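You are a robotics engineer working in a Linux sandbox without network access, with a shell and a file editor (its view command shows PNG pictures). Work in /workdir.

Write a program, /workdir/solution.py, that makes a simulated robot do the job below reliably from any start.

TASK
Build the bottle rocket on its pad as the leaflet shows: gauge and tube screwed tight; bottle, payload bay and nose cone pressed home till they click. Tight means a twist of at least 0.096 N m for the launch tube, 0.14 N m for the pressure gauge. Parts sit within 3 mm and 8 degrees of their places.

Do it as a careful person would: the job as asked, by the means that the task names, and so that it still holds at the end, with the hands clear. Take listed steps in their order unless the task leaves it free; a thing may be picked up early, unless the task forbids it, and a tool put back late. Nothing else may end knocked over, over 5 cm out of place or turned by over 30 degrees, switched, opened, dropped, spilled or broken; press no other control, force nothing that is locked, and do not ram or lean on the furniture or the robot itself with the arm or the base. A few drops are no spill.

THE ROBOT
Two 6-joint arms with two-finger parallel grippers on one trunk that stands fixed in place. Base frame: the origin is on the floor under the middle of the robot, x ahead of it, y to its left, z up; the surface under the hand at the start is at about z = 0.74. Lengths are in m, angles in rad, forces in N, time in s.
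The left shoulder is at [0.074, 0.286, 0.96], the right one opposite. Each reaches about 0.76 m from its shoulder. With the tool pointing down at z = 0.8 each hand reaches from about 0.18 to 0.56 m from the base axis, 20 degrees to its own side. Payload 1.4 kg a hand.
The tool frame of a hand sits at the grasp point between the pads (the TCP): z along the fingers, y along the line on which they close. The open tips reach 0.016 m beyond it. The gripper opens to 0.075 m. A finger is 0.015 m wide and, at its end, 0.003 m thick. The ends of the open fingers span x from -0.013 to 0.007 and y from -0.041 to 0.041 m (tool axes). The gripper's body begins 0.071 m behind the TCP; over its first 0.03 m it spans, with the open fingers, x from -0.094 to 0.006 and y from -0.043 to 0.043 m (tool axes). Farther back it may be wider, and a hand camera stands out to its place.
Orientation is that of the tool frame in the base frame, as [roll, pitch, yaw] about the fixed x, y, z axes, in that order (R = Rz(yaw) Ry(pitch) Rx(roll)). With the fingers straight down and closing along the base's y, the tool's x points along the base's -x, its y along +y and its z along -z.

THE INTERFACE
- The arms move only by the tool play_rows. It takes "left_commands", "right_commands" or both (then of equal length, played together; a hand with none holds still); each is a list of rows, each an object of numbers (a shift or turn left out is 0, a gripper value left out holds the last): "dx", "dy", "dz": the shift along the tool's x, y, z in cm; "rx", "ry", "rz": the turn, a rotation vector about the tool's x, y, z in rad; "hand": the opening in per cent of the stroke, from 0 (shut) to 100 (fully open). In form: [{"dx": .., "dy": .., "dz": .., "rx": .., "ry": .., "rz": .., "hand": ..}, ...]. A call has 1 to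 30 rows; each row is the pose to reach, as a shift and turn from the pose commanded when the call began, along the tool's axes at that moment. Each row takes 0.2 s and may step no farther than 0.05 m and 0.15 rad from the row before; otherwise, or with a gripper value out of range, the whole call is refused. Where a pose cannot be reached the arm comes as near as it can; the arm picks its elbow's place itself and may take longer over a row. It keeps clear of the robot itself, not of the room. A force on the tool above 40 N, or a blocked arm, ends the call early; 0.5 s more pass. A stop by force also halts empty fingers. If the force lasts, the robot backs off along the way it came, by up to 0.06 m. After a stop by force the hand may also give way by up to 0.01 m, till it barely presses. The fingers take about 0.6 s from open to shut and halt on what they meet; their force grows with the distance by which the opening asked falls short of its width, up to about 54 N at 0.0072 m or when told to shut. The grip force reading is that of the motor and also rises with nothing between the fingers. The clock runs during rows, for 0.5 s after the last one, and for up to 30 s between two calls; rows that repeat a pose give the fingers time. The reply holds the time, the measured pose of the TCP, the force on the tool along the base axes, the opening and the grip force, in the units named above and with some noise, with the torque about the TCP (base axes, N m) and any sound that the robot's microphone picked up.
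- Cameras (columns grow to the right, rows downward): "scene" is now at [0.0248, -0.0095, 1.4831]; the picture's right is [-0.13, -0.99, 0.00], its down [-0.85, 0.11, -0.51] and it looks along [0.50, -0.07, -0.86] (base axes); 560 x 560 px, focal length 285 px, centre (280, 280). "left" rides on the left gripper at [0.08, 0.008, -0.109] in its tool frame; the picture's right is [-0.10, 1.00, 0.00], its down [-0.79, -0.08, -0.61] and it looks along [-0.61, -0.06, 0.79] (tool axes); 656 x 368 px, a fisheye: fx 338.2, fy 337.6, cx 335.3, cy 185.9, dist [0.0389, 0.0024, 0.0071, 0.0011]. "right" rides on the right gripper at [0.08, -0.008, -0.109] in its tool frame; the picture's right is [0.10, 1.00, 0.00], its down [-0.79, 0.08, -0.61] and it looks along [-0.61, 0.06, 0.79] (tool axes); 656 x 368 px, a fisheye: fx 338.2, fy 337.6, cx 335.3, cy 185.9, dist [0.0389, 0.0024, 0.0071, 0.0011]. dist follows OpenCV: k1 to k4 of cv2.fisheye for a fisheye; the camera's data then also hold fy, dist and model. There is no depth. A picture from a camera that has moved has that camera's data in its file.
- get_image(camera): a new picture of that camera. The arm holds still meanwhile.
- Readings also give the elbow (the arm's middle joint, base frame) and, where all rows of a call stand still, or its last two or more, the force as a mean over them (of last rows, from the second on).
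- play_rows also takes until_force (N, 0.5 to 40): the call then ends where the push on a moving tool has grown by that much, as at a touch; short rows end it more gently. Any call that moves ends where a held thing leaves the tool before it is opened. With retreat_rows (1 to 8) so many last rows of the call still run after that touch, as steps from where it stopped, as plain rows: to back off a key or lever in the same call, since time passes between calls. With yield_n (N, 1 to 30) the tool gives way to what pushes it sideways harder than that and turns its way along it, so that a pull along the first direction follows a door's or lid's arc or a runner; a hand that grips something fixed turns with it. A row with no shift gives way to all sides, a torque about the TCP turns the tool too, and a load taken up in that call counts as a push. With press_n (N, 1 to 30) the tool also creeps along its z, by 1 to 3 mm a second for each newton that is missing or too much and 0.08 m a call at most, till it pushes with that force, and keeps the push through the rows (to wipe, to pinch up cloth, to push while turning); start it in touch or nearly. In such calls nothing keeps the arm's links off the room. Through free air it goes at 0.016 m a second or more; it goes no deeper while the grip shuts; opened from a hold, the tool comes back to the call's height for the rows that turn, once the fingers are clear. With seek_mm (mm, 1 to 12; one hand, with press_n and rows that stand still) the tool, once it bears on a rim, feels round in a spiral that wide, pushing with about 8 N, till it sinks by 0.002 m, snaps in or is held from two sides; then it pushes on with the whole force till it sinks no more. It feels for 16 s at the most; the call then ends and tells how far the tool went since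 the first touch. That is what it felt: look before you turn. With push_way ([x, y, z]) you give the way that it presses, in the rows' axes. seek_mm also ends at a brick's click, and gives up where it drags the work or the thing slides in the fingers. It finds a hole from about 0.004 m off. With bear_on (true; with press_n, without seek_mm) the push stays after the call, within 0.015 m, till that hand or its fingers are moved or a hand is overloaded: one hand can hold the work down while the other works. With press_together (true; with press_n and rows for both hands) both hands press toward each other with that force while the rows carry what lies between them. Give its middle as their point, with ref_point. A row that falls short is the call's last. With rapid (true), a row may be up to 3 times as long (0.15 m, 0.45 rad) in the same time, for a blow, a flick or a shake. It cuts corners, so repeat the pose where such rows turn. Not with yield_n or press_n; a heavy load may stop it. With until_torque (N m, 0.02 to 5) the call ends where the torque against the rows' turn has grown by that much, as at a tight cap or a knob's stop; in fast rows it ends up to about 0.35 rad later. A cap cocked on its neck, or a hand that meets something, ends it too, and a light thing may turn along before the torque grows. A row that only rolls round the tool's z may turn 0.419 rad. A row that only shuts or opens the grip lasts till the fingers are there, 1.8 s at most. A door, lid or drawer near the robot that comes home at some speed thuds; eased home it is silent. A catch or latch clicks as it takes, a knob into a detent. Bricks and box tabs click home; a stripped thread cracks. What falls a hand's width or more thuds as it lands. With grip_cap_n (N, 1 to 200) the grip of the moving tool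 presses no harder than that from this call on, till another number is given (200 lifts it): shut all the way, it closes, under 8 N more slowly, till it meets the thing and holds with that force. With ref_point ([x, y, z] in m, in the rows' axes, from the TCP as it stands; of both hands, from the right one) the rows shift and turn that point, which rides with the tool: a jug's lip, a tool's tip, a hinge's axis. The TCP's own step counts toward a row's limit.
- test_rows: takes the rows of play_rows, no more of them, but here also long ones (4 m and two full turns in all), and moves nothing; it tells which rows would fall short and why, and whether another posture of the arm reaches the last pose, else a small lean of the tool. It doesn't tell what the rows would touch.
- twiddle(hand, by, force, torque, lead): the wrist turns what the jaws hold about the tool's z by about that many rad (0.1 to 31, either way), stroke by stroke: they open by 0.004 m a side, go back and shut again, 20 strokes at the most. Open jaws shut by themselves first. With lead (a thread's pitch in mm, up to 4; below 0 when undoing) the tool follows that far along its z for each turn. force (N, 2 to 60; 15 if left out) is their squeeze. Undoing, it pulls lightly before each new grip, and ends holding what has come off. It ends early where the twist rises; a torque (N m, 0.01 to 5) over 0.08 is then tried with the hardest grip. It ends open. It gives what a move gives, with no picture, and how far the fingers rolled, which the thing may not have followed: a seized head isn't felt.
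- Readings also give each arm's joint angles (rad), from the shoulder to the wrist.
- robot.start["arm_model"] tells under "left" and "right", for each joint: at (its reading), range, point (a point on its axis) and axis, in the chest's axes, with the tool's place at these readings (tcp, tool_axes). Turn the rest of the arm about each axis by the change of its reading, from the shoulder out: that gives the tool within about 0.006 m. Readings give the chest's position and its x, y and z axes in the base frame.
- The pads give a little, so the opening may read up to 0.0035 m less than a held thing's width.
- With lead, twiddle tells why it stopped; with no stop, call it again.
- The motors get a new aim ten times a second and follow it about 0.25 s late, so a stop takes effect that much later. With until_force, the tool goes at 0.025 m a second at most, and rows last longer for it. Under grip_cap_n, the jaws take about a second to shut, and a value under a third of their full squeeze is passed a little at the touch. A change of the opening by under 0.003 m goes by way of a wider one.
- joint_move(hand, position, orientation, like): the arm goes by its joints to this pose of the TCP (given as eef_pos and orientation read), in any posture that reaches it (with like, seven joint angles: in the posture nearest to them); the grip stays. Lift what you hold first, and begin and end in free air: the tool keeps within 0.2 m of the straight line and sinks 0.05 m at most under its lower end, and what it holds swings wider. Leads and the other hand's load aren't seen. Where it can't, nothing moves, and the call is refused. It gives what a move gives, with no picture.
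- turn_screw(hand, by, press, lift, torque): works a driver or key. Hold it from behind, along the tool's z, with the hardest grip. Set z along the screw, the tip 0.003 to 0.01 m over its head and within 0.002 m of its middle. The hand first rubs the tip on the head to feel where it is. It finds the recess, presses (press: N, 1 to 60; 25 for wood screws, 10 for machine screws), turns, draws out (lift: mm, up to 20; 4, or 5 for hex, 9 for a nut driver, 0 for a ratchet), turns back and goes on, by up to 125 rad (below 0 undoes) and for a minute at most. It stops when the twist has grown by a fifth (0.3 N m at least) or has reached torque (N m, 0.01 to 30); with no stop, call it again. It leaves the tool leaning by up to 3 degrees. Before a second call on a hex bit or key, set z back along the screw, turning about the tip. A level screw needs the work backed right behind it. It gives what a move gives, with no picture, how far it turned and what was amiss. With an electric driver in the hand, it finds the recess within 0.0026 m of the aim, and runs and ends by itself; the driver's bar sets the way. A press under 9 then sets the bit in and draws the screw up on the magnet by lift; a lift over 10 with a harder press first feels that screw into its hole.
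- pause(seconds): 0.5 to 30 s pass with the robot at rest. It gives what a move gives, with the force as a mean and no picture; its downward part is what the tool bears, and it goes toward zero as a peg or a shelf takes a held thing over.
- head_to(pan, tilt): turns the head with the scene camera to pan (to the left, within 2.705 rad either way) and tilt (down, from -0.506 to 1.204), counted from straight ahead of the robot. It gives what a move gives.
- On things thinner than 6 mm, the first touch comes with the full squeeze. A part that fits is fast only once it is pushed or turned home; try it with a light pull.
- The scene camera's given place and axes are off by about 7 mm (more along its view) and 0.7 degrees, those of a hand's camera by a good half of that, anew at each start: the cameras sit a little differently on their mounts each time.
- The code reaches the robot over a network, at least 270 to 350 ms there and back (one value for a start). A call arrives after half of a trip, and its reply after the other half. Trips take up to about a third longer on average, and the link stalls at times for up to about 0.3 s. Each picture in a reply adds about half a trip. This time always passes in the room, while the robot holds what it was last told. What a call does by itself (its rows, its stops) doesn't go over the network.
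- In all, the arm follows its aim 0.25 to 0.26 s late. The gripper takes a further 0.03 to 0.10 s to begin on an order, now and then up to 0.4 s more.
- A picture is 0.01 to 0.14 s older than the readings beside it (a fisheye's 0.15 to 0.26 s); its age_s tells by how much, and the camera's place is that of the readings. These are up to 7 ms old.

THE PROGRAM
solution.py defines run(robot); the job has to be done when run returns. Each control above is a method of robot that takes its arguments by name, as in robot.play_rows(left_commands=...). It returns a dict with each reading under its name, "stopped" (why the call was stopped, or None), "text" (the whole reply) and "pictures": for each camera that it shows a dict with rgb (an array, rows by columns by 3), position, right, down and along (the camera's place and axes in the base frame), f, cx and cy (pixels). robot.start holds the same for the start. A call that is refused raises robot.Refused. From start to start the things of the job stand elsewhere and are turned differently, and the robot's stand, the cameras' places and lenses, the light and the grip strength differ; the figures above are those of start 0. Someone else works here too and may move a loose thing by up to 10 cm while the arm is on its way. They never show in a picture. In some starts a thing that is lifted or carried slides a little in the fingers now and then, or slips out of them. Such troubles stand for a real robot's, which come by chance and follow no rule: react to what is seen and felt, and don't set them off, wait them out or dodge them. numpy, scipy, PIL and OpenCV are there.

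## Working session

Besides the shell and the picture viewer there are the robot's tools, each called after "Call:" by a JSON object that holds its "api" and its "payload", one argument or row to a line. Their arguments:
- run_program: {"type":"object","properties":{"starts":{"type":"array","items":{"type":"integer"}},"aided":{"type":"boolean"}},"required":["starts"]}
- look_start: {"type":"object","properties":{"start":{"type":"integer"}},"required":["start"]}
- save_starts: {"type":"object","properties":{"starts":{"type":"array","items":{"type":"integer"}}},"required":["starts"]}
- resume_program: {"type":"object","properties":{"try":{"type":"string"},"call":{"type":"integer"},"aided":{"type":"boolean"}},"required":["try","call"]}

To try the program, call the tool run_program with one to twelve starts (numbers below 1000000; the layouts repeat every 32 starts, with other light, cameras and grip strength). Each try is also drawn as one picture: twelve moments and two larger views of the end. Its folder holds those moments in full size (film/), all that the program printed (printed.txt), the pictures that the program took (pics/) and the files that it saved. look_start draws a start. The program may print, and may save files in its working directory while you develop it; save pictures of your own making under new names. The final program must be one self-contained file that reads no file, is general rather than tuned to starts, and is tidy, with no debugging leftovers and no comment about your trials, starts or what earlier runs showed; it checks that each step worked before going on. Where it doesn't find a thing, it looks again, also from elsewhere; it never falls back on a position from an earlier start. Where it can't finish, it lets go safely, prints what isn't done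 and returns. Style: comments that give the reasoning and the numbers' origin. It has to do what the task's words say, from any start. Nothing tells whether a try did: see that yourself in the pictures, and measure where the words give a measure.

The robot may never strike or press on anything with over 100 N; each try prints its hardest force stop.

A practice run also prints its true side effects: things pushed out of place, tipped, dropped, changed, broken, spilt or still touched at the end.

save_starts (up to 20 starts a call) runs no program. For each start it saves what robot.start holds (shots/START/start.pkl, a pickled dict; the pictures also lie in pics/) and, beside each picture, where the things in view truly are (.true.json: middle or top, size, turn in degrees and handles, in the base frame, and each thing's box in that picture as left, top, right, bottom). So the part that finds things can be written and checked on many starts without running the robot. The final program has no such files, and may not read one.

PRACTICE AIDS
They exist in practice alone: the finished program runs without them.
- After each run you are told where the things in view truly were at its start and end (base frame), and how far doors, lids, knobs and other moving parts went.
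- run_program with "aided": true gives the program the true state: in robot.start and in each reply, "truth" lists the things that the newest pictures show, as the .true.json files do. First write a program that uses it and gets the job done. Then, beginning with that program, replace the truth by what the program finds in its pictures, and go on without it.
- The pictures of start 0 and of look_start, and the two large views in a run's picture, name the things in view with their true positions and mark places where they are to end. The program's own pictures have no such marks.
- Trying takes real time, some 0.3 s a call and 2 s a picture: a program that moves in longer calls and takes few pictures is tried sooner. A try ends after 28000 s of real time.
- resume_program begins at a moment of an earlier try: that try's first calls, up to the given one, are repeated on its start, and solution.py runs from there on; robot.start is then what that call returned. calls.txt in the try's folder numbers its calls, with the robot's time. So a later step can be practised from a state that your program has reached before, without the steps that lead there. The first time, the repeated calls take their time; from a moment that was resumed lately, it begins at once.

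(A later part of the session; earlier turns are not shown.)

```bash
cd /workdir; wc -l src/*.py; cat src/k_scout.py
```

```text
   142 src/a_base.py
   164 src/b_shape.py
   127 src/c_parts.py
    71 src/d_arm_model.py
   189 src/e_world.py
   262 src/f_view.py
   450 src/g_sight.py
   156 src/h_space.py
   122 src/i_arm.py
   385 src/j_plan.py
   147 src/k_scout.py
   321 src/l_hands.py
   386 src/m_job.py
  2922 total


# ---------------------------------------------------------------------------
# Looking and moving about
# ---------------------------------------------------------------------------

class Scout:
    def __init__(self, robot):
        self.robot = robot
        self.world = World(robot.start, functools.partial(Arm, robot))
        self.arms, self.parts = self.world.arms, self.world.parts

    def look(self, arm, *focus, widely=False):
        picture = self.robot.get_image(camera=arm.name)['pictures'][arm.name]
        return self.world.study(picture, arm.camera, focus, widely)

    def look_closely(self, *focus):
        """Look with each hand that is out over the table. The view from the side has the last word."""
        scores, views = {}, []
        for arm in sorted(self.arms, key=lambda arm: arm is not focus[0].parent):
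            if not arm.parked:
                views.append(self.look(arm, *focus))
                scores.update({t: max(s, scores.get(t, -1)) for t, s in self.world.scores.items()})
        self.world.scores = scores
        return views

    def other(self, arm):
        return self.arms[self.arms[0] is arm]

    def look_from_above(self):
        for arm in self.arms:
            self.park(arm)
        picture = self.robot.get_image(camera='scene')['pictures']['scene']
        self.world.head.local = camera_pose(picture)
        return self.world.study(picture, self.world.head_camera)

    def travel(self, arm, T):
        """Go to T by a clear way, the other arm having made room."""
        self.park(self.other(arm))
        self.move(arm, T)

    def move(self, arm, T):
        if arm.adrift:
            arm.take_bearings()
        space = Space(self.world, arm, loaded=True)
        gap = max(arm.gap, arm.opening)
        q = space.path(arm.reach([T])[0], gap)
        arm.lead = np.array([0, 0, SAG, 0, 0, 0])
        room = minimum_filter1d(space.clearance(q, gap), 9)     # so that it slows down in good time
        if not arm.follow(q, np.clip(0.005 + 1.2 * room, 0.008, 0.045)):
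            raise Trouble(f'the {arm.name} arm was stopped: {arm.stopped}')

    def park(self, arm):
        if not arm.parked and not any(thing.parent is arm for thing in self.world.things):
            self.move(arm, self.post(arm, 65, 0.27, 1.0, 10, 65))
            arm.parked = True

    @staticmethod
    def post(arm, bearing, out, z, tilt, facing):
        """A pose by bearing and distance from the shoulder; degrees count to the arm's own side."""
        place = shoulder(arm.side) + out * level(arm.side * bearing * DEG)
        return frame([*place[:2], z], pointing(arm.side * facing * DEG, tilt * DEG))

    def lend_an_eye(self, arm, thing, moves):
        """Bring the other hand's camera to where it sees a held thing's foot across the view of
        the holding hand, which tells depth poorly. It leaves room for some moves of that hand."""
        helper, foot = self.other(arm), thing.place()
        way, far, dip, aside, tilt = np.array(list(itertools.product(
            np.arange(0, 360, 15) * DEG, (0.2, 0.25, 0.3, 0.36), np.array([15, 25, 35, 45]) * DEG,
            np.array([-35, 0, 35]) * DEG, np.array([10, 22, 34, 46]) * DEG))).T
        rays = np.cos(dip)[:, None] * level(way) - np.sin(dip)[:, None] * UP
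        tools = frame(foot - far[:, None] * rays, pointing(way + aside, tilt)) @ frame(-helper.camera.local[:3, 3])
        x, y, z = np.einsum('nij,ni->jn', (tools @ helper.camera.local)[:, :3, :3], rays)
        across, down = abs(np.arctan2(x, z)) / DEG, np.arctan2(y, z) / DEG
        # The fingers fill the middle of the picture's lower half.
        shown = (across < 38) & (down > -20) & (down < np.where(across > 26, 8, -9))
        q = helper.solve(tools)
        able = shown & (slack(q) > 0.15)
        rays, far, tools, q = rays[able], far[able], tools[able], q[able]
        if not len(q):
            return
        space = Space(self.world, helper)
        space.other = np.vstack([space.other + [*move, 0] for move in (np.zeros(3), *moves)])
        worth = norm(np.cross(rays, unit(foot - arm.camera.place()))) / (far + 0.1)
        bodies = arm.bodies(helper.camera) + [(t.shape, t.pose(), t) for t in self.world.things
                                              if t.known() and t is not thing]
        points, best = carry(thing.pose(), thing.shape.skin), []
        for i in np.argsort(-worth):
            if len(best) < 25 and space.clearance(q[i:i + 1], helper.gap)[0] > 0.025:
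                eye = (tools[i] @ helper.camera.local)[:3, 3]
                hidden = cast(bodies, eye, unit(points - eye))[0] < norm(points - eye) - 0.003
                best.append((worth[i] * (1 - hidden.mean()), i))
        for worth, i in sorted(best)[:-4:-1]:
            with contextlib.suppress(Trouble):
                note(f'helper worth {worth:.1f} far {far[i]}') #DEV
                return self.move(helper, tools[i])

    def survey(self):
        """Find everything. Seeing the same things from many postures also tells the arms' errors."""
        world = self.world
        self.polls = {} #DEV
        self.robot.head_to(pan=0, tilt=0.95)
        views = [self.look_from_above()]
        for arm, post in itertools.product(self.arms, SURVEY):
            for kind in LANDMARKS:
                if not self.parts[kind].found:
                    world.find(self.parts[kind], views[-1:], SURE, fallen=False)
            self.travel(arm, self.post(arm, *post))
            views.append(self.look(arm, widely=True))
        # What shows surely is placed first, so that no doubtful thing can take its place.
        things = [self.parts[kind] for kind in TELLTALES if kind not in ('tube', 'fin')]
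        for needed, fallen in (SURE, False), (SEEN, True), (SEEN / 2, False):
            for thing in things:
                if needed == SURE or not thing.found:
                    world.find(thing, views, needed, fallen)
                    self.polls[thing.kind] = world.polls #DEV

    def seek(self, thing):
        """Find a thing, if it has been lost sight of: from above, then from ever more sides.
        Whatever else is missing is sought along with it."""
        if thing.known():
            return
        note(f'=== seek {thing.kind}') #DEV
        views = [self.look_from_above()]
        last = thing.last_place if thing.last_place is not None else self.parts['pad'].place()
        posts = sorted(((arm, self.post(arm, *post)) for arm in self.arms for post in SURVEY),
                       key=lambda p: norm(carry(p[1], [-0.08, 0, 0.2]) - last))
        for count, (arm, T) in enumerate(posts, 1):
            with contextlib.suppress(Trouble):
                self.travel(arm, shifted(T, 0.02 * UP))
                views.append(self.look(arm))
            # After setbacks it may be a look-alike that is found first, so more views are waited for.
            if count % 2 or count < 2 * min(self.world.setbacks, 5):
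                continue
            for lost in self.world.things:
                if not lost.found and lost.kind != 'rocket':
                    self.world.find(lost, views, np.interp(count, (2, 8, 12), (SURE, SEEN, 0.7 * SEEN)))
                    note('  find', lost.kind, self.world.polls, lost.parent and lost.parent.kind) #DEV
            if thing.known():
                return
        raise Trouble(f'the {thing.kind} is not to be seen')


SAG = 0.003
LANDMARKS = ('pad', 'rack', 'stand', 'can', 'collar', 'nose')
SURVEY = [(45, 0.2, 0.97, 0, 20), (15, 0.38, 0.97, 4, -60), (-30, 0.43, 0.97, 12, -55),
          (0, 0.36, 1.0, 28, -5), (-15, 0.32, 0.97, 0, 10), (-45, 0.2, 0.97, 0, 5)]
```

```bash
cd /workdir; cat src/g_sight.py
```

```text
# ---------------------------------------------------------------------------
# Finding things and keeping track of them
# ---------------------------------------------------------------------------

# The colours by which each kind is sought, and the height and half width of that patch in mm.
# The large and striking come first, so that they are not taken for something smaller.
TELLTALES = dict(
    pad=(['green'], 22, 70), leaflet=(['green'], 41, 32), rack=(['wood', 'red'], 20, 55),
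    stand=(['wood'], 20, 35), can=(['blue'], 35, 32), collar=(['yellow'], 28, 26),
    nose=(['red'], 45, 32), bay=(['white'], 22, 30), gauge=(['white', 'black'], 25, 20),
    chute=(['orange'], 22, 15), seal=(['black'], 5, 16), ballast=(['lead'], 12, 21),
    bottle=(['red'], 91, 22), tube=(['white'], 20, 14), fin=(['red'], 10, 22))
LEAFLET_PATCH = (0.143, 0.022, 0.041)       # its dark green picture of the rocket from above
FURNITURE = ('pad', 'leaflet', 'rack', 'stand')
PALE = ('tube', 'bay')      # on their shaded side these have the table's colour
FAINT = ('seal', 'bottle')  # their edges tell little: the one is mostly hidden, the other clear
# Scores of View.match(): enough from one picture, enough from several, and proof of absence.
SURE, SEEN, UNSEEN = 0.5, 0.33, -0.15
AREA = (0.505, 0), (0.335, 0.63)      # the middle and the half sizes of where things are sought
first = operator.itemgetter(0)


def resting_poses(kind, fallen):
    """The ways in which a thing may stand or lie on a flat surface, its middle over the origin."""
    yaws = dict(can=np.arange(0, 90, 15), leaflet=np.arange(-115, -64, 5)).get(
        kind, np.arange(0, 360, 15) if kind in FURNITURE + ('fin',) else [0])
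    turns = [rot_z(yaw * DEG) for yaw in yaws]
    if fallen and kind not in FURNITURE:
        if kind in ('gauge', 'collar', 'can', 'bottle', 'bay', 'ballast'):
            turns += [R @ rot_x(TURN / 2) for R in turns]
        rolls = dict(can=[45], fin=[0, 180]).get(kind, [0])
        leans = dict(gauge=[58, 90], collar=[97], nose=[90, 113]).get(kind, [90])
        turns += [rot_z(yaw * DEG) @ rot_x(tilt * DEG) @ rot_z(roll * DEG)
                  for yaw in range(0, 360, 20) for tilt in leans for roll in rolls]
    shape = SHAPES[kind]
    return [frame([*-(R @ shape.centre)[:2], -(shape.corners @ R[2]).min()], R) for R in turns]


class World:
    def __init__(self, start, make_arm):
        self.state = state = Filter()
        self.arms = [make_arm(state, name, start) for name in ('left', 'right')]
        self.head = Node(state, None, camera_pose(start['pictures']['scene']))
        self.head_camera = Node(state, self.head, np.eye(4), six(5, 5, 8, 0.5, 0.5, 0.5))
        self.table_colours = {}
        self.parts = parts = {kind: Thing(state, kind) for kind in TELLTALES
                              if kind not in ('tube', 'fin')}
        parts['socket'] = Thing(state, 'socket', parts['pad'], frame(SOCKET_PLACE),
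                                six(1, 1, 0.3, 0, 0, 0))
        parts['stud'] = Thing(state, 'stud', parts['pad'], frame(STUD_PLACE), six(2, 2, 0.5, 0, 0, 0))
        parts['tube'] = Thing(state, 'tube', parts['stand'], STAND_HOLE, six(2, 2, 0.5, 1, 1, 0))
        self.fins = [Thing(state, 'fin', parts['rack'], slot, six(2, 1, 0.3, 1, 0.3, 1))
                     for slot in RACK_SLOTS]
        parts['rocket'] = Thing(state, 'rocket', parts['socket'])     # the room that it will take up
        parts['rocket'].found = False
        self.things = [*parts.values(), *self.fins]
        self.scores = {}
        self.setbacks = 0       # how often the present step has gone wrong
        self.footprint = []     # places where things have stood, which therefore are table

    def bodies(self, camera, without=()):
        return ([body for arm in self.arms for body in arm.bodies(camera) if body[2] not in without]
                + [(thing.shape, thing.pose(), thing) for thing in self.things
                   if thing.known() and thing not in without] + [(TRUNK, np.eye(4), None)])

    def group(self, node):
        """A node with all that rides on it."""
        return [node] + [t for t in self.things if t is not node and t.found and t.rides_on(node)]

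    def ground(self, p):
        """The height of what a loose thing would lie on at p."""
        pad = self.parts['pad']
        on_pad = pad.found and (abs(carry(inv(pad.local), p)[:2]) < pad.shape.high[:2]).all()
        return TABLE + PAD_TOP * on_pad

    def posture(self):
        return [(arm.q, arm.gap) for arm in self.arms], self.head.local

    def revisit(self, views):
        """Each of some views in turn, with the robot as it stood for that picture."""
        now = self.posture()
        for view in [*views, None]:
            joints, self.head.local = view.posture if view else now
            for arm, (arm.q, arm.gap) in zip(self.arms, joints):
                arm.correct(0)
            if view:
                yield view

    def study(self, picture, camera, focus=(), widely=False):
        """Learn from a picture. The things in focus are checked more closely than the rest.
        A loose thing that is not where it was is sought all over the picture."""
        view = View(picture, camera, self.posture())
        self.table_colours[camera] = view.read_colours(self.bodies(camera),
                                                       self.table_colours.get(camera))
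        self.scores, hints, nodes = {}, {}, []
        fingers = camera.parent.fingers if widely and camera is not self.head_camera else []
        for node in fingers + self.things:
            if node in fingers or node.known() and self.worth_fitting(view, node, focus):
                if self.track(view, node, node in focus, hints):
                    nodes.append(node)
        self.fit(view, [n for n in nodes if n in fingers or n.known()], hints)
        if self.parts['pad'].found and not widely:
            self.mind_the_pad(view, self.parts['pad'])
        for thing in self.things:
            if thing in focus and (thing in nodes or thing in self.scores):
                self.scrutinise(view, thing)
            score = self.scores.get(thing, 1) * thing.found
            if thing.parent is None and score < (SEEN if thing in focus else UNSEEN):
                self.find(thing, [view], SURE, thing.touched)
        return view

    @staticmethod
    def worth_fitting(view, thing, focus):
        middle = thing.middle()
        pixels = thing.shape.radius * view.scale(middle)
        near = any(t.rides_on(thing) for t in focus) or view.scale(middle) > 600 or not focus
        return thing.kind != 'leaflet' and near and pixels > 4 and view.shows(view.project(middle), -0.7 * pixels)

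    def pixel_spread(self, view, node, X, own=False):
        """The covariance of where X shows in the picture; with own, from the node's place alone."""
        J = view.slopes(np.array([X, X]), np.eye(2)) @ (node.jacobian() - view.camera.jacobian())
        at = node.at if own else slice(None)
        return J[:, at] @ self.state.P[at, at] @ J[:, at].T

    def track(self, view, node, closely, hints):
        """Check by its colours where a node shows. Returns whether its edges should be fitted."""
        X = carry(node.pose(), node.shape.centre)
        loose = isinstance(node, Thing) and not isinstance(node.parent, Thing)
        if isinstance(node, Thing) and not (loose or closely):
            if np.trace(self.pixel_spread(view, node, X, own=True)) < 3 ** 2:
                return True
        spread = self.pixel_spread(view, node, X)
        reach = 3 * math.sqrt(np.linalg.eigvalsh(spread)[1]) + 3 + loose * 0.012 * view.scale(X)
        group = self.group(node)
        score, share, shift, noise = view.match([(n.shape, n.pose(), n) for n in group],
                                                self.bodies(view.camera, group), min(reach, 70))
        if shift is None or share < 0.2:
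            return False
        if share > 0.4:
            self.scores[node] = score
        if score < 0.15:
            return score > -0.1 and (np.trace(spread) < 3 ** 2 or closely and node.kind not in FAINT)
        if loose and shift @ np.linalg.solve(spread + noise, shift) > 3.5 ** 2:
            if node.parent is None:
                node.blur(six(15, 15, 0, 0, 0, 5))
            elif node.parent is view.camera.parent and node.kind != 'tube':
                node.blur(six(8, 0.3, 8, 0.3, 8, 0.3))      # it has slid between the pads
            else:
                return True
        hints[node] = node.shape.centre, view.project(X) + shift, noise
        return True

    @staticmethod
    def lose(thing):
        thing.last_place = thing.place()
        thing.parent, thing.found, thing.built = None, False, False

    def trial(self, view, thing, T, reach, detail=26):
        """How well a thing shows within reach of the pose T: the score, its weight as evidence,
        the best pose, and a hint for fit()."""
        group, X = self.group(thing), carry(T, thing.shape.centre)
        pixels = view.scale(X) * thing.shape.radius
        if not view.shows(view.project(X), -0.5 * pixels):
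            return 0, 0, T, None
        score, share, shift, noise = view.match(
            [(n.shape, T @ inv(thing.pose()) @ n.pose(), None) for n in group],
            self.bodies(view.camera, group), reach * view.scale(X) + 2, detail)
        if shift is None or share < (0.3 if thing.kind in FURNITURE else 0.5):
            return 0, 0, T, None
        uv = view.project(X) + shift
        return (score, share * min(1, pixels / 16), shifted(T, view.on_plane(uv, X[2]) - X),
                (thing.shape.centre, uv, noise))

    def free(self, thing, T):
        """Whether a thing could be at T without reaching deep into another."""
        points = carry(T, np.vstack([thing.shape.skin, thing.shape.centre]))
        return all(t.shape.distance(carry(inv(t.pose()), points)).min() > -0.005
                   for t in self.things if t.known() and not t.rides_on(thing))

    def ways_to_rest(self, view, thing, uv, fallen):
        """Scores and poses in which a thing might show about a pixel: the best first, and each
        unlike those before it."""
        poses, reach = resting_poses(thing.kind, fallen), min(0.5 * thing.shape.radius + 0.01, 0.07)
        floor = TABLE if thing.kind in FURNITURE else self.ground(view.on_plane(uv, TABLE + 0.02))
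        tried, given = [], []
        for T in poses:
            patch = carry(T, LEAFLET_PATCH if thing.kind == 'leaflet' else thing.shape.centre)
            up = patch[2] if fallen else TELLTALES[thing.kind][1] * MM
            T = shifted(T, [*(view.on_plane(uv, floor + up) - patch)[:2], floor])
            tried.append(self.trial(view, thing, T, reach, 16))
        for _, _, T, _ in sorted(tried, key=first, reverse=True):
            alike = [norm(offset(T, P)[3:]) for P in given if abs(P[2, 2] - T[2, 2]) < 0.2]
            if len(alike) < 3 and min(alike, default=9) > 25 * DEG:
                given.append(T)
                score, weight, T, _ = max(
                    (self.trial(view, thing, swung(T, carry(T, thing.shape.centre), rot_z(yaw * DEG)), 0.3 * reach)
                     for yaw in ((0, -5, 5) if len(poses) > 1 else (0,))), key=first)
                yield score * weight ** 0.3, T

    def sightings(self, view, thing, fallen):
        """The poses, with their scores, in which a thing would best explain patches of its colour."""
        colours, height, half = TELLTALES[thing.kind]
        for uv in self.patches(view, self.bodies(view.camera, self.group(thing)), colours, height * MM, half * MM):
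            score, T = next(self.ways_to_rest(view, thing, uv, fallen))
            if score > 0.05 and (abs(T[:2, 3] - AREA[0]) < AREA[1]).all() and (
                    thing.kind in FURNITURE or self.free(thing, T)):
                yield score, T

    def poll(self, thing, T, views):
        """The mean score of a pose in some views, and each view's trial."""
        votes = [self.trial(view, thing, T, 0.008) for view in self.revisit(views)]
        scores, weights = np.array([vote[:2] for vote in votes]).T
        return scores @ weights / (weights.sum() + 0.1), votes

    def find(self, thing, views, needed=SEEN, fallen=True):
        """Put a thing where some views agree best that it is, if they do agree on a place."""
        haunts = thing.seat.haunts() if thing.seat and not thing.found else []
        poses = [thing.pose()] * thing.found + [thing.seat.base.pose() @ local for local in haunts]
        polls = [self.poll(thing, T, views) for T in poses]
        if max(map(first, polls), default=0) < SURE + 0.1:
            for _, T in sorted((sighting for view in self.revisit(views)
                                for sighting in self.sightings(view, thing, fallen)), key=first)[::-1]:
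                apart = [norm(offset(T, P) / six(15, 15, 15, 30, 30, 30)) for P in poses]
                if len(poses) < 5 + len(haunts) and min(apart, default=9) > 1:
                    score, votes = self.poll(thing, T, views)
                    letdowns = sum(norm(carry(T, thing.shape.centre) - p) < 0.025 for p in thing.missed_at)
                    poses.append(T)
                    polls.append((score * 0.8 ** letdowns, votes))
        self.polls = [(round(float(s), 2), T[:2, 3].round(2).tolist()) for (s, _), T in zip(polls, poses)] #DEV
        top = max(map(first, polls), default=-1)
        if top < needed or thing.found and top < polls[0][0] + 0.1:
            return
        # Between places whose colours do about equally well, the edges decide.
        rivals = [i for i, (score, _) in enumerate(polls) if score >= max(needed, top - 0.2)]
        best = rivals[0] if len(rivals) == 1 else max(rivals, key=lambda i: self.merit(
            self.anchor, thing, None, poses[i], six(10, 10, 2, 3, 3, 6), views))
        score, votes = polls[best]
        if best < len(haunts):
            self.anchor(thing, thing.seat.base, haunts[best], six(3, 3, 4, 8, 8, 4), views)
        else:
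            ranked = sorted(zip(views, votes), key=lambda p: p[1][0] * p[1][1], reverse=True)
            T = ranked[0][1][2]
            if fallen:
                T = self.which_way_up(thing, T, [view for view, _ in ranked[:4]], None if score > SURE else 0)
                if T is None:
                    return
            self.set_down(thing, T, views)
            self.footprint.append(thing.place()[:2])
        self.scores[thing] = score

    def merit(self, place, *arguments):
        """What anchor() or set_down() would return; nothing is changed."""
        with self.state.supposing():
            return place(*arguments)

    def anchor(self, thing, base, local, sigma, views):
        """Place a thing afresh and fit it to some views. Returns how much of its edges shows in them."""
        thing.put(base, local, sigma, carry(local, thing.shape.centre))
        thing.found, support = True, 0
        for view, (score, _, _, hint) in zip(self.revisit(views), self.poll(thing, thing.pose(), views)[1]):
            if score > SEEN / 2 or hint and thing.kind in PALE:
                self.fit(view, self.group(thing), {thing: hint} if score > SEEN / 2 else {})
                support += view.support(thing, self.bodies(view.camera)).sum()
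        return support

    def set_down(self, thing, T, views):
        """As anchor(), for a loose thing that rests about as T has it."""
        upright = abs(T[2, 2]) > 0.999
        if not upright or len(resting_poses(thing.kind, False)) > 1:
            T = max((swung(T, carry(T, thing.shape.centre), rot_z(yaw * DEG)) for yaw in (0, -3, 3, -7, 7)),
                    key=lambda T: self.poll(thing, T, views)[0])
        return self.anchor(thing, None, T, six(30, 30, 0.1, 0, 0, 8) if upright else six(30, 30, 2, 4, 4, 12), views)

    def which_way_up(self, thing, T, views, support=None):
        """Colours tell well where a thing is, but edges tell better how it lies. Returns the way of
        resting about T whose edges show best; or None, if T's support is not clearly outdone."""

        def lead(P):
            return 1 if P[2, 2] < 0.9 else 1.1 if thing.touched else 2

        options = [T]
        for view in self.revisit(views[:1]):
            uv = view.project(carry(T, thing.shape.centre))
            options += [P for _, P in self.ways_to_rest(view, thing, uv, True)]
        merits = [lead(P) * self.merit(self.set_down, thing, P, views) for P in options]
        self.merits = [(round(lean(P) / DEG), round(heading(P[:3, 2]) / DEG), round(float(self.poll(thing, P, views)[0]), 2), round(float(m))) for P, m in zip(options, merits)] #DEV
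        if support is None or max(merits) > 1.2 * lead(T) * max(support, 5):
            return options[np.argmax(merits)]
        return None

    def scrutinise(self, view, thing):
        """Settle by its edges what the colours leave in doubt about a thing that is seen from close by."""
        support = view.support(thing, self.bodies(view.camera))
        if thing.parent is None and (thing.touched or support.mean() < 0.2):
            T = self.which_way_up(thing, thing.pose(), [view], support.sum())
            if T is not None:
                self.set_down(thing, T, [view])
                self.scores[thing] = self.poll(thing, thing.pose(), [view])[0]
        elif thing.parent in self.arms and len(support) > 30:
            # It may have slid or tipped between the pads by more than the fit can follow.
            slides = (0, -7, 7, -14, 14) * bool(thing.kind != 'seal' or support.mean() < 0.12)
            tips = (-12, 12, -24, 24, -38, 38, -52, 52) * bool(support.mean() < 0.12)
            self.reconsider(view, thing, support, six(4, 0.4, 4, 0.7, 5, 0.7),
                            [shifted(thing.local, mm * MM * thing.parent.tool[2, :3]) for mm in slides]
                            + [swung(thing.local, np.zeros(3), rot_y(a * DEG)) for a in tips])
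        elif thing.kind == 'can' and thing.built and len(support) > 30:
            # A fin that bears on its rim can cock it on the collar.
            cocked = [swung(shifted(thing.local, 0.003 * UP), CAN_PIVOT, rot(12 * DEG * level(a * DEG)))
                      for a in range(0, 360, 45)]
            self.reconsider(view, thing, support, six(3, 3, 2, 4, 4, 5), cocked * bool(support.mean() < 0.17))
            self.mind_the_grooves(view, thing)
        elif thing.kind == 'seal' and thing.parent and thing in self.scores:
            # The shadow at the socket's foot can pass for it, so only the very spot counts.
            self.scores[thing] = self.trial(view, thing, thing.pose(), 0.001)[0]
        if thing.kind not in FAINT:     # in deep shade or glare, its edges still show that it is there
            support = view.support(thing, self.bodies(view.camera))
            if len(support) > 20:
                self.scores[thing] = max(self.scores.get(thing, -1), 2.5 * (support.mean() - 0.03))

    def reconsider(self, view, thing, support, sigma, options):
        """Move a thing to one of some other places on its parent, if its edges show clearly better there.

        Any fresh fit gains a little by bending to this one picture. So a place is held against the best
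        of the fresh fits that have stayed put; the tube's sides show as well however far it has slid."""
        middle = thing.middle()

        def outcome(local):
            return self.anchor(thing, thing.parent, local, sigma, [view]), norm(thing.middle() - middle)

        merits, moves = np.reshape([self.merit(outcome, local) for local in options], (-1, 2)).T
        staying = max(merits[moves < 0.005], default=np.inf)
        needed = min(1.6 * support.sum() + 8, max(staying, support.sum()) + 6)
        if max(merits, default=0) > max(0.18 * len(support), needed):
            note('  reconsider', thing.kind, len(support), round(support.sum()), np.round(merits), np.round(moves * 1e3)) #DEV
            self.anchor(thing, thing.parent, options[np.argmax(merits)], sigma, [view])
            self.scores[thing] = self.poll(thing, thing.pose(), [view])[0]

    def jostle(self):
        """Allow that the pad has been shifted a little."""
        self.parts['pad'].blur(six(3, 3, 0, 0, 0, 1.5))

    def mind_the_pad(self, view, pad):
        """The pad is light, and may be dragged by a centimetre or two. Its colour hardly tells of that,
        as most of it still covers the same place; its edges do."""

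        def support():
            return view.support(pad, self.bodies(view.camera))

        def refit():
            pad.blur(six(15, 15, 0, 0, 0, 7))
            self.fit(view, self.group(pad), {}, 0.025 * view.scale(pad.middle()) * 0.6 ** np.arange(3))
            return support().mean()

        before = support()
        if len(before) > 130 and before.mean() < 0.1:    # that many samples take in more than one side
            self.pad_note = before.mean(), self.merit(refit) #DEV
            if self.merit(refit) > max(before.mean(), 0.05) + 0.2:
                note('  pad refit %.2f %.2f' % self.pad_note) #DEV
                refit()

    def mind_the_grooves(self, view, can):
        """The rails' edges lie so close together that the fit can settle on the wrong ones. The groove
        down each rail is unmistakable: it is darker than the lips on both sides of it."""
        turns = np.arange(-30, 31) * 0.5 * DEG
        bodies, T = self.bodies(view.camera), can.pose()
        facing = unit(carry(inv(T), view.camera.place()) * [1, 1, 0])
        spots = np.array([(x, y, z) for z in range(16, 51, 3) for x, y in ((36.5, 0), (38, -5.3), (38, 5.3))]) * MM
        darker, count = np.zeros((2, len(turns)))
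        for rail in (rail for rail in RAILS if rail[:3, 0] @ facing > 0.6):
            uv = view.project(carry(spun(T, turns + heading(rail[:3, 0])), spots))
            bare = (view.shows(uv, 2) & (view.like(COLOURS.index('red'), uv) < 0.5)
                    & (view.cast(bodies, uv)[1] == [owner for _, _, owner in bodies].index(can)))
            light = np.log(cv2.remap(view.rgb, np.float32(uv), None, cv2.INTER_LINEAR).sum(-1) + 24)
            light, bare = light.reshape(len(turns), -1, 3), bare.reshape(len(turns), -1, 3).all(-1)
            darker += ((light[..., 1:].min(-1) - light[..., 0]) * bare).sum(1)
            count += bare.sum(1)
        darker /= np.maximum(count, 8)
        turn = turns[darker.argmax()]
        if darker.max() > max(0.55, 2 * darker[len(turns) // 2]) and abs(turn) > 2.2 * DEG and lean(can.local) < COCKED:
            note('  grooves %.1f %.2f' % (turn / DEG, darker.max())) #DEV
            self.anchor(can, can.parent, spun(can.local, turn), six(0.5, 0.5, 0.6, 0.5, 0.5, 1), [view])

    @staticmethod
    def patches(view, bodies, colours, height, half):
        """The pixels of up to three patches of these colours that no known body accounts for."""
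        cell = max(0.004, half / 4)
        xy = grid(np.subtract(*AREA) - 0.03, (np.add(AREA[1], 0.03) * 2 / cell).astype(int), cell)
        uv = view.project(np.dstack([xy, np.full(xy.shape[:2], TABLE + height)]))
        like = np.max([view.like(COLOURS.index(c), uv) for c in colours], 0) * view.shows(uv)
        likely = like > 0.3
        like[likely] -= view.like(view.cast(bodies, uv[likely])[3], uv[likely])
        like = np.float32(np.maximum(like, 0) * likely)
        inner, outer = (cv2.GaussianBlur(like, (0, 0), k * half / cell) for k in (0.55, 1.5))
        contrast = inner - outer
        peaks = (contrast >= cv2.dilate(contrast, np.ones((7, 7)))) & (contrast > 0.08)
        return uv[peaks][np.argsort(-contrast[peaks])[:3]]

    def fit(self, view, nodes, hints, coarse=()):
        """Update the filter with the nodes' edges, seeking them ever fewer pixels from where they should be."""
        if not nodes:
            return
        state, total, samples = self.state, np.zeros(len(self.state.P)), {}
        for reach in (0, *(round(pixels) for pixels in coarse if pixels > 8), 8, 5, 3, 2, 2):
            if reach >= 8 or reach == 3:
                samples = view.outlines(nodes, self.bodies(view.camera))
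            H, b, camera = np.zeros_like(state.P), np.zeros_like(total), view.camera.jacobian()
            for node in nodes:
                A, g = self.evidence(view, node, samples.get(node), hints.get(node), reach)
                J = node.jacobian() - camera
                H += J.T @ A @ J
                b += J.T @ g
            P = np.linalg.solve(np.eye(len(H)) + state.P @ H, state.P)
            step = P @ (b + H @ total) - total
            state.correct(step)
            total += step
        state.P = (P + P.T) / 2

    @staticmethod
    def evidence(view, node, samples, hint, reach):
        """What the picture says of a node's twist against the camera: information matrix and vector."""
        T = node.pose()
        A, g = np.zeros((6, 6)), np.zeros(6)
        if samples and len(samples[0]) > 5:
            edges, colours, side = samples
            X, uv, normal, _ = view.edge_places(T, edges)
            miss, quality = view.find_edges(uv, normal, colours, reach)
            noise = 0.3 * reach
            weight = quality / (1 + (miss / noise) ** 2) ** 1.5 / noise ** 2
            # Blur makes an outline seem up to 0.4 pixels too wide or narrow all round.
            rows = np.c_[view.slopes(X, normal), side]
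            A, g = rows.T * weight @ rows, rows.T @ (weight * miss)
            share = A[:6, 6] / (A[6, 6] + 0.4 ** -2)
            A, g = A[:6, :6] - np.outer(share, A[6, :6]), g[:6] - share * g[6]
        if hint:
            X = carry(T, hint[0])
            rows = view.slopes(np.array([X, X]), np.eye(2))
            miss = hint[1] - view.project(X)
            doubt = 1 + (reach > 0) * miss @ np.linalg.solve(hint[2], miss) / 2
            weighted = np.linalg.solve(hint[2] * doubt, rows)
            A, g = A + rows.T @ weighted, g + weighted.T @ miss
        # However many edges agree, the model's own errors set a floor to what they can tell.
        X = carry(T, node.shape.centre)
        ray = X - view.camera.place()
        across, turn = 0.15 * MM + 0.3 / view.scale(X), 0.1 * DEG + 0.2 * MM / node.shape.radius
        along = across + norm(ray) * (0.002 + 0.25 * MM / node.shape.radius)
        floor = pose_twists(X, onto(UP, ray)) * [across, across, along, *[turn] * 3]
        damp = np.linalg.inv(np.eye(6) + A @ floor @ floor.T)
        return damp @ A, damp @ g
```

```bash
cd /workdir; cat src/m_job.py
```

```text
# ---------------------------------------------------------------------------
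# The job
# ---------------------------------------------------------------------------

# The leaflet's steps: the part, its base, the height of its seat over the base's foot, and its fit.
# The squeezed seal rubs on the tube, and an arm that meets resistance gives way outward, which would
# roll the seal's near side up onto the tube's chamfer. So it is brought down 2 mm short.
STEPS = [('gauge', 'stud', 0, Fit(0.0115, 0.0115, 0.0015, rests=0.006)),
         ('tube', 'socket', 0.004, Fit(0.016, 0.016, 0.0015, rests=0.006)),
         ('seal', 'tube', 0.016, Fit(0.079, 0.079, 0.001, rests=0.064, push=0, shove=0, short=0.002)),
         ('collar', 'tube', -0.004, Fit(0.028, 0.099, 0.0012)),
         ('can', 'collar', 0.038, Fit(0.008, 0.061, 0.0012)),
         *[('fin', 'can', 0, Fit(0.0443, 0.052, 0.0006, push=0, shove=3))] * 4,
         ('bottle', 'tube', 0.024, Fit(0.071, 0.073, 0.001, push=7, snaps=True)),
         ('bay', 'bottle', 0.117, Fit(0.022, 0.022, 0.001, push=7, snaps=True)),
         ('ballast', 'bay', 0.0245, Fit(0.008, 0.008, 0.0015, push=1)),
         ('chute', 'ballast', 0.013, Fit(0.005, 0.007, 0.0015, push=1)),
         ('nose', 'bay', 0.024, Fit(0.0086, 0.0475, 0.001, push=7, snaps=True))]
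LATE_PARTS = ('bottle', 'bay', 'ballast', 'chute', 'nose')
PITCH = 0.002
MOST_TURNS = 4      # the threads take up to three
THREADS = dict(gauge=0.4, tube=0.28)
ANY_TURN = np.arange(0, TURN, SPIN_STEP)


class Job(Hands):
    def work(self):
        self.survey()
        self.persist(self.look_ahead)
        for number, step in enumerate(STEPS):
            if done(self, number, step[0]): continue #DEV
            mark(self) #DEV
            self.persist(self.add, *step)
            if step[0] in ('fin', 'bottle', 'nose') and not self.free_rails():
                self.persist(self.square_fins, (2 if step[0] == 'fin' else 4) * DEG)

    def persist(self, task, *arguments):
        for self.world.setbacks in range(10):
            try:
                return task(*arguments)
            except Trouble as trouble:
                note('TROUBLE', trouble) #DEV
                last = trouble
                with contextlib.suppress(Trouble):
                    self.recover()
        raise last

    def recover(self):
        """Get the hands free of whatever went wrong."""
        thing = self.held()
        self.world.jostle()
        if thing and (thing.built or thing.screwed or self.has_clicked(thing.seat)):
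            self.let_go(thing.seat)
        elif thing:
            thing.parent.ease()
            self.lift(thing, 0)

    def add(self, kind, base_kind, height, fit):
        """Fetch a part and fit it."""
        base, held = self.parts[base_kind], self.held()
        # After setbacks a new grip may do better.
        if held and (held.kind != kind or self.world.setbacks % 3 == 2 or self.can_is_cocked()):
            self.set_aside(held)
        self.rotate_can(0)
        thing = self.held() or self.parts.get(kind) or self.next_fin()
        note(f'=== {kind}') #DEV
        seat = thing.seat if thing.seat and thing.seat.base is base else None     # of an earlier attempt
        if seat and not thing.found and kind not in THREADS and not fit.snaps:
            with contextlib.suppress(Trouble):
                return self.check_seat(seat)
        self.seek(thing)
        if seat and thing.parent is base:
            low = seat.height() < fit.rests + 0.005
            if low and kind in THREADS:
                return self.screw(seat)
            if low and fit.snaps and self.world.setbacks % 4:
                self.take_in_place(seat, DEG)
                self.press_down(seat)
                return self.finish(seat)
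            if self.shows_home(seat):
                return self.confirm(seat)
            # Is the seal's high side, 10.5 mm from its middle, past the chamfer at the tube's top?
            if kind == 'seal' and seat.height() + 0.0105 * math.sin(lean(seat.there())) < fit.mouth - 0.0045:
                return self.sweep(seat)

        def goals(router):
            if kind == 'fin':
                return ([router.station(base.pose() @ rail, base, fit) for rail in self.free_rails()]
                        + ([] if router.in_hand else self.turned_rails(router, fit)))
            return [router.station(base.pose() @ frame(height * UP), base, fit, ANY_TURN, kind in THREADS)]

        thing.screwed = False
        seat = self.bring(thing, goals)
        return self.screw(seat) if kind in THREADS else self.finish(seat)

    def finish(self, seat):
        clicked = self.has_clicked(seat)
        self.let_go(seat)
        self.confirm(seat, clicked)

    def bring(self, thing, goals):
        """Take a thing to one of the stations that goals(router) gives, by way of other places if
        need be, and lower it there. Returns its seat; it is still held."""
        for _ in range(14):
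            self.seek(self.parts['pad'])
            self.seek(thing)
            leg = self.next_leg(thing, goals)
            if leg.cost == np.inf:
                self.make_room(thing)
                continue
            note(f'leg {leg.cost:.1f} {leg.arm.name} tilt {math.degrees(math.acos(-leg.grip.pose[2, 2])):.0f}', 'goal' if leg.end is leg.goal else 'air' if leg.meeting else leg.end.pose[:3, 3] * 100) #DEV
            if leg.goal.turn:
                self.rotate_can(leg.goal.turn)
            elif thing.parent not in self.arms:
                self.take(thing, leg.arm, leg.grip, leg.taken_at)
                self.lift(thing)
            elif leg.meeting:
                self.hand_over(thing, *leg.meeting)
            else:
                base, pose = leg.end.base, spun(leg.end.pose, leg.left_at)
                seat = Seat(thing, base, inv(base.pose()) @ pose if base else pose, leg.end.fit)
                self.lower(seat)
                if leg.end is leg.goal:
                    return seat
                self.let_go(seat)
        raise Trouble(f'the {thing.kind} has been set down time and again')

    def next_leg(self, thing, goals):
        """Plan a thing's route. Odd grips are thought of only if the good ones won't do well."""
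        router = Router(self.world, thing, self.grip if thing.parent in self.arms else None)
        leg = router.route(goals(router))
        if router.in_hand or leg.cost < 5 * LEG_COST:
            return leg
        router = Router(self.world, thing, odd=True)
        return min(leg, router.route(goals(router)), key=lambda leg: leg.cost)

    def loose_parts(self):
        return [t for t in self.world.things if t.found and t.parent is None and t.kind not in FURNITURE]

    def can_take(self, thing):
        return any(Router(self.world, thing, odd=odd).source().cost.min() < 8 for odd in (False, True))

    def make_room(self, thing):
        """Set aside a part that keeps the hands from a thing, or else draw the thing nearer."""
        for other in sorted(self.loose_parts(), key=lambda t: norm(t.place() - thing.place()))[:5]:
            if other is not thing and not self.held():
                other.found = False
                helps = self.can_take(thing)
                other.found = True
                if helps and not self.can_take(thing) and self.can_take(other):
                    return self.set_aside(other)
        self.rake(thing)

    def look_ahead(self):
        """Set aside the parts that the finished rocket would shut in."""
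        rocket = self.parts['rocket']
        for thing in filter(None, [self.held(), *self.loose_parts()]):
            rocket.found = True
            shut_in = thing.kind in LATE_PARTS and not self.can_take(thing)
            rocket.found = False
            if thing.parent in self.arms or shut_in and self.can_take(thing):
                self.set_aside(thing)

    def set_aside(self, thing):
        """Put a part well clear of the rocket, of the robot, and of the ways to the farthest parts."""
        note(f'=== aside {thing.kind}') #DEV
        avoid = [np.linspace(self.parts['socket'].place(), (0.15, 0, TABLE), 9)]
        avoid += [np.linspace(shoulder(np.sign(t.place()[1])), t.place(), 20)[8:]
                  for t in self.loose_parts() if t is not thing and t.place()[0] > 0.62]

        def goals(router):
            stations = [station for more in router.relays() for station in more if not station.giver]
            for station in stations:
                apart = norm((np.vstack(avoid) - station.pose[:3, 3])[:, :2]).min()
                station.cost += 0 if station.base else (max(0.2 - apart, 0) / 0.03) ** 2
            return stations

        self.let_go(self.bring(thing, goals))

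    def shows_home(self, seat):
        """Whether the last look found a thing in its seat: within the task's 3 mm, and upright."""
        there = seat.there()
        note(f'home? {seat.thing.kind}', there[:3, 3] * 1e3, 'lean %.1f' % (lean(there) / DEG), 'score %.2f' % self.world.scores.get(seat.thing, np.nan)) #DEV
        return self.world.scores.get(seat.thing, 0) > 0.13 and abs(there[2, 3]) < 0.003 and lean(there) < COCKED

    def confirm(self, seat, felt=False):
        """Count a part as built if it has been felt to be fast in its seat, or shows there.
        If it doesn't at once, each hand in turn goes to have a better look."""
        thing, lookouts, views = seat.thing, list(self.arms), []
        while not (self.shows_home(seat) or felt):
            if not lookouts:
                self.doubt(thing)
                if not thing.found:
                    self.world.find(thing, views, 0.4)
                    note('  find', thing.kind, self.world.polls, thing.parent and thing.parent.kind) #DEV
                raise Trouble(f'the {thing.kind} does not sit in its place')
            self.lend_an_eye(lookouts.pop(), thing, [])
            views += self.look_closely(thing)
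        thing.put(seat.base, spun(seat.local, heading(seat.there()[:3, 0])), six(0.4, 0.4, 0.6, 0.4, 0.4, 1))
        thing.built = True

    def check_seat(self, seat):
        """See whether a part that is not in a hand has dropped into its seat."""
        thing = seat.thing
        thing.put(seat.base, seat.local, six(0.8, 0.8, 3, 1.5, 1.5, 1.5))
        thing.found = True
        self.world.scores.pop(thing, None)
        self.confirm(seat)

    def sweep(self, seat):
        """Push the seal down the tube, with a fingertip on either side. Where it has wedged, a pull
        would only wedge it harder and drag the pad along."""
        note('=== sweep') #DEV
        router = Router(self.world, seat.thing)
        router.grips = straddles()
        station = router.station(seat.pose(), seat.base, seat.fit)
        costs = station.cost + [grip.cost for grip in router.grips]
        i, j = np.unravel_index(costs.argmin(), costs.shape)
        if costs[i, j] == np.inf:
            raise Trouble('no way to push the seal down')
        arm, grip = self.arms[i], router.grips[j]

        def aim(height):
            return spun(seat.pose() @ frame(height * UP), station.spin[i, j]) @ grip.pose

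        arm.opening = grip.opening
        self.travel(arm, aim(seat.fit.clear + HOVER))
        for height in seat.fit.clear + HOVER / 2, seat.fit.clear:
            self.look(arm, seat.base)
            arm.settle(aim(height))
        for height in np.linspace(seat.fit.clear, -0.005, 13)[1:]:
            arm.line(aim(height), 0.005)
            lag = offset(aim(height), arm.tool)[2]
            note(f'  sweep {height * 1e3:.0f}', offset(aim(height), arm.tool)[:3] * 1e3, arm.force) #DEV
            if lag > 0.012:     # some 4 N
                break
            arm.trim(aim(height + lag), [0.5, 0.5, 0, 0.5, 0.5, 0.5])
        arm.ease()
        arm.grip(0.05)
        arm.line(aim(seat.fit.clear + HOVER), 0.012)
        self.check_seat(seat)

    def screw(self, seat):
        """Turn a part clockwise, stroke by stroke, until two strokes running find it tight."""
        thing = seat.thing
        note(f'=== screw {thing.kind}') #DEV
        again, thing.screwed = thing.screwed, True
        if thing.parent in self.arms:
            self.park(self.other(thing.parent))
            self.stroke(seat, self.room_to_turn(thing))
            self.let_go(seat)
            mark(self) #DEV
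        arm, grip, spin, angle = Router(self.world, thing).swing(-TURN)
        self.take(thing, arm, grip, spin)
        total, was_tight = 0, False
        while True:
            went, tight = self.stroke(seat, angle)
            total -= went
            note(f'total {total / TURN:.2f}') #DEV
            self.leave(seat)
            if tight and was_tight or total > MOST_TURNS * TURN:
                break
            was_tight = tight
            arm.follow(self.arc(arm, thing.pose() @ grip.pose, thing.pose(), -went), 0.02)
            self.look(arm, thing)
            note('height %.1f' % (1e3 * seat.height())) #DEV
            arm.settle(spun(thing.pose(), -went) @ grip.pose)
            self.shut(thing, arm, grip, -went)
        self.draw_back(arm, thing)
        if not tight and again and thing.kind == 'tube':    # its ends look alike, so it may be in upside down
            thing.local, thing.screwed = thing.local @ frame(thing.shape.high[2] * UP, rot_x(TURN / 2)), False
        if not tight:
            raise Trouble(f'the {thing.kind} does not get tight')
        self.confirm(seat, total > 1.2 * TURN)

    def stroke(self, seat, angle):
        """Turn a held part by up to angle. Returns how far it went, and whether it is tight."""
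        arm, axis = seat.thing.parent, seat.base.pose()
        start = shifted(arm.tool, -0.003 * UP)
        free = arm.follow(self.arc(arm, start, axis, angle, -angle / TURN * PITCH), 0.012, until_torque=0.15)
        went = stop = self.turned(start, arm.tool, angle / 2)
        note(f'stroke {went:.2f} of {angle:.2f} M', (arm.moment * 100), 'F', arm.force, 'lag %.0f' % (arm.roll_lag() * 1e3)) #DEV
        if free or arm.stopped == 'out of reach' and went < -0.3:
            return went, False
        arm.lead[3:] = 0
        aim, upright = went, -arm.tool[2, 2]
        while aim > max(angle - 0.1, stop - 0.7):
            aim -= 0.05 if arm.roll_lag() < 0.015 else 0.025
            arm.line(shifted(swung(start, axis[:3, 3], rot_z(aim)), aim / TURN * PITCH * UP))
            went = self.turned(start, arm.tool, angle / 2)
            note(f'  step {aim:.3f} {went:.3f} M', (arm.moment * 100), 'F', arm.force, 'lag %.0f' % (arm.roll_lag() * 1e3)) #DEV
            if arm.roll_lag() > 0.01 + 0.09 * THREADS[seat.thing.kind] * upright:
                return went, True
        return went, False

    def room_to_turn(self, thing):
        router = Router(self.world, thing, self.grip)
        costs = router.costs(spun(thing.pose(), -np.arange(1, 19) * SPIN_STEP), 0)[self.arms.index(thing.parent), :, -1]
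        return -SPIN_STEP * max(np.cumprod(costs < costs[0] + 2.5).sum(), 1)

    def free_rails(self):
        taken = [fin.local[:3, 3] for fin in self.world.fins if fin.built]
        return [rail for rail in RAILS if all(norm(rail[:3, 3] - p) > 0.02 for p in taken)]

    def next_fin(self):
        """One that has gone astray, else the nearest: its slot is then free for passing on the far ones."""
        return min((fin for fin in self.world.fins if not fin.built),
                   key=lambda fin: fin.place()[0] * (fin.known() and fin.parent is not self.parts['can']))

    def turned_rails(self, router, fit):
        """The stations that a fin could go to if the can, which is loose, were turned first."""
        can, rails = self.parts['can'], self.free_rails()
        saved, options = can.local, []
        askew = heading((inv(self.parts['pad'].pose()) @ can.pose())[:3, 0])
        for facing in np.arange(0, TURN, 15 * DEG) - askew:
            turn, rail = min(((wrap(facing - heading(rail[:3, 0])), rail) for rail in rails), key=lambda p: abs(p[0]))
            can.local = spun(saved, turn)
            station = router.station(can.pose() @ rail, can, fit)
            station.cost += 1 + 0.2 * abs(turn) + 0.3 * (abs(wrap(askew + turn, TURN / 4)) > 0.1)
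            station.turn = turn * (abs(turn) > 0.1)
            options.append(station)
        can.local = saved
        return options

    def can_is_cocked(self):
        return self.parts['can'].built and lean(self.parts['can'].local) > COCKED

    def rotate_can(self, angle):
        """Turn the can on the collar, and set it upright if it isn't."""
        can, collar, seat = self.parts['can'], self.parts['collar'], self.parts['can'].seat
        while (cocked := self.can_is_cocked()) or abs(angle) > 1.5 * DEG:
            note(f'turn can {angle / DEG:.0f} {cocked}') #DEV
            arm, part = self.take_in_place(seat, angle or DEG)
            if cocked:
                arm.settle(seat.tool(0.01))
                arm.press(seat.tool(0), can.place(), 3)
            start = arm.tool
            arm.follow(self.arc(arm, start, collar.pose(), part), 0.012)
            arm.settle(swung(start, collar.place(), rot_z(part)))
            angle -= self.turned(start, arm.tool, part)
            self.let_go(seat)
            self.confirm(seat)

    def square_fins(self, within):
        """See that the fins stand square to the pad, as the leaflet shows them. The can is loose, and
        whatever rubs on it turns it."""
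        can, turns = self.parts['can'], np.arange(-40, 50, 5) * DEG
        for idle in self.arms * 3:
            views = [self.look(arm, self.parts['pad']) for arm in self.arms if not arm.parked]
            scores = np.array([self.world.poll(can, spun(can.pose(), turn), views)[0] for turn in turns])
            if scores.max() < SEEN or not scores.all():     # the fins are not well in view
                self.lend_an_eye(idle, can, [])
                continue
            turn = turns[np.argmax(scores - 0.1 * abs(turns))]
            self.world.anchor(can, can.parent, spun(can.local, turn), six(0.4, 0.4, 0.6, 0.4, 0.4, 4), views)
            askew = wrap(heading((inv(self.parts['pad'].pose()) @ can.pose())[:3, 0]), TURN / 4)
            note(f'askew {askew / DEG:.1f}') #DEV
            if abs(askew) < within:
                return
            self.rotate_can(-askew)

    def wind_up(self):
        """Put down what is still held, and get the hands clear."""
        for _ in range(3):
            with contextlib.suppress(Trouble):
                self.recover()
                if self.held():
                    self.set_aside(self.held())
        for arm in self.arms:
            with contextlib.suppress(Trouble):
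                self.park(arm)

    def missing(self):
        return [thing.kind for thing in self.world.things
                if thing.kind in HOLDS and not thing.built]


def run(robot):
    job = Job(robot)
    try:
        job.work()
    except Trouble as trouble:
        print(f'Given up, because {trouble}. Not fitted: {", ".join(job.missing()) or "nothing"}.')
    job.wind_up()
```

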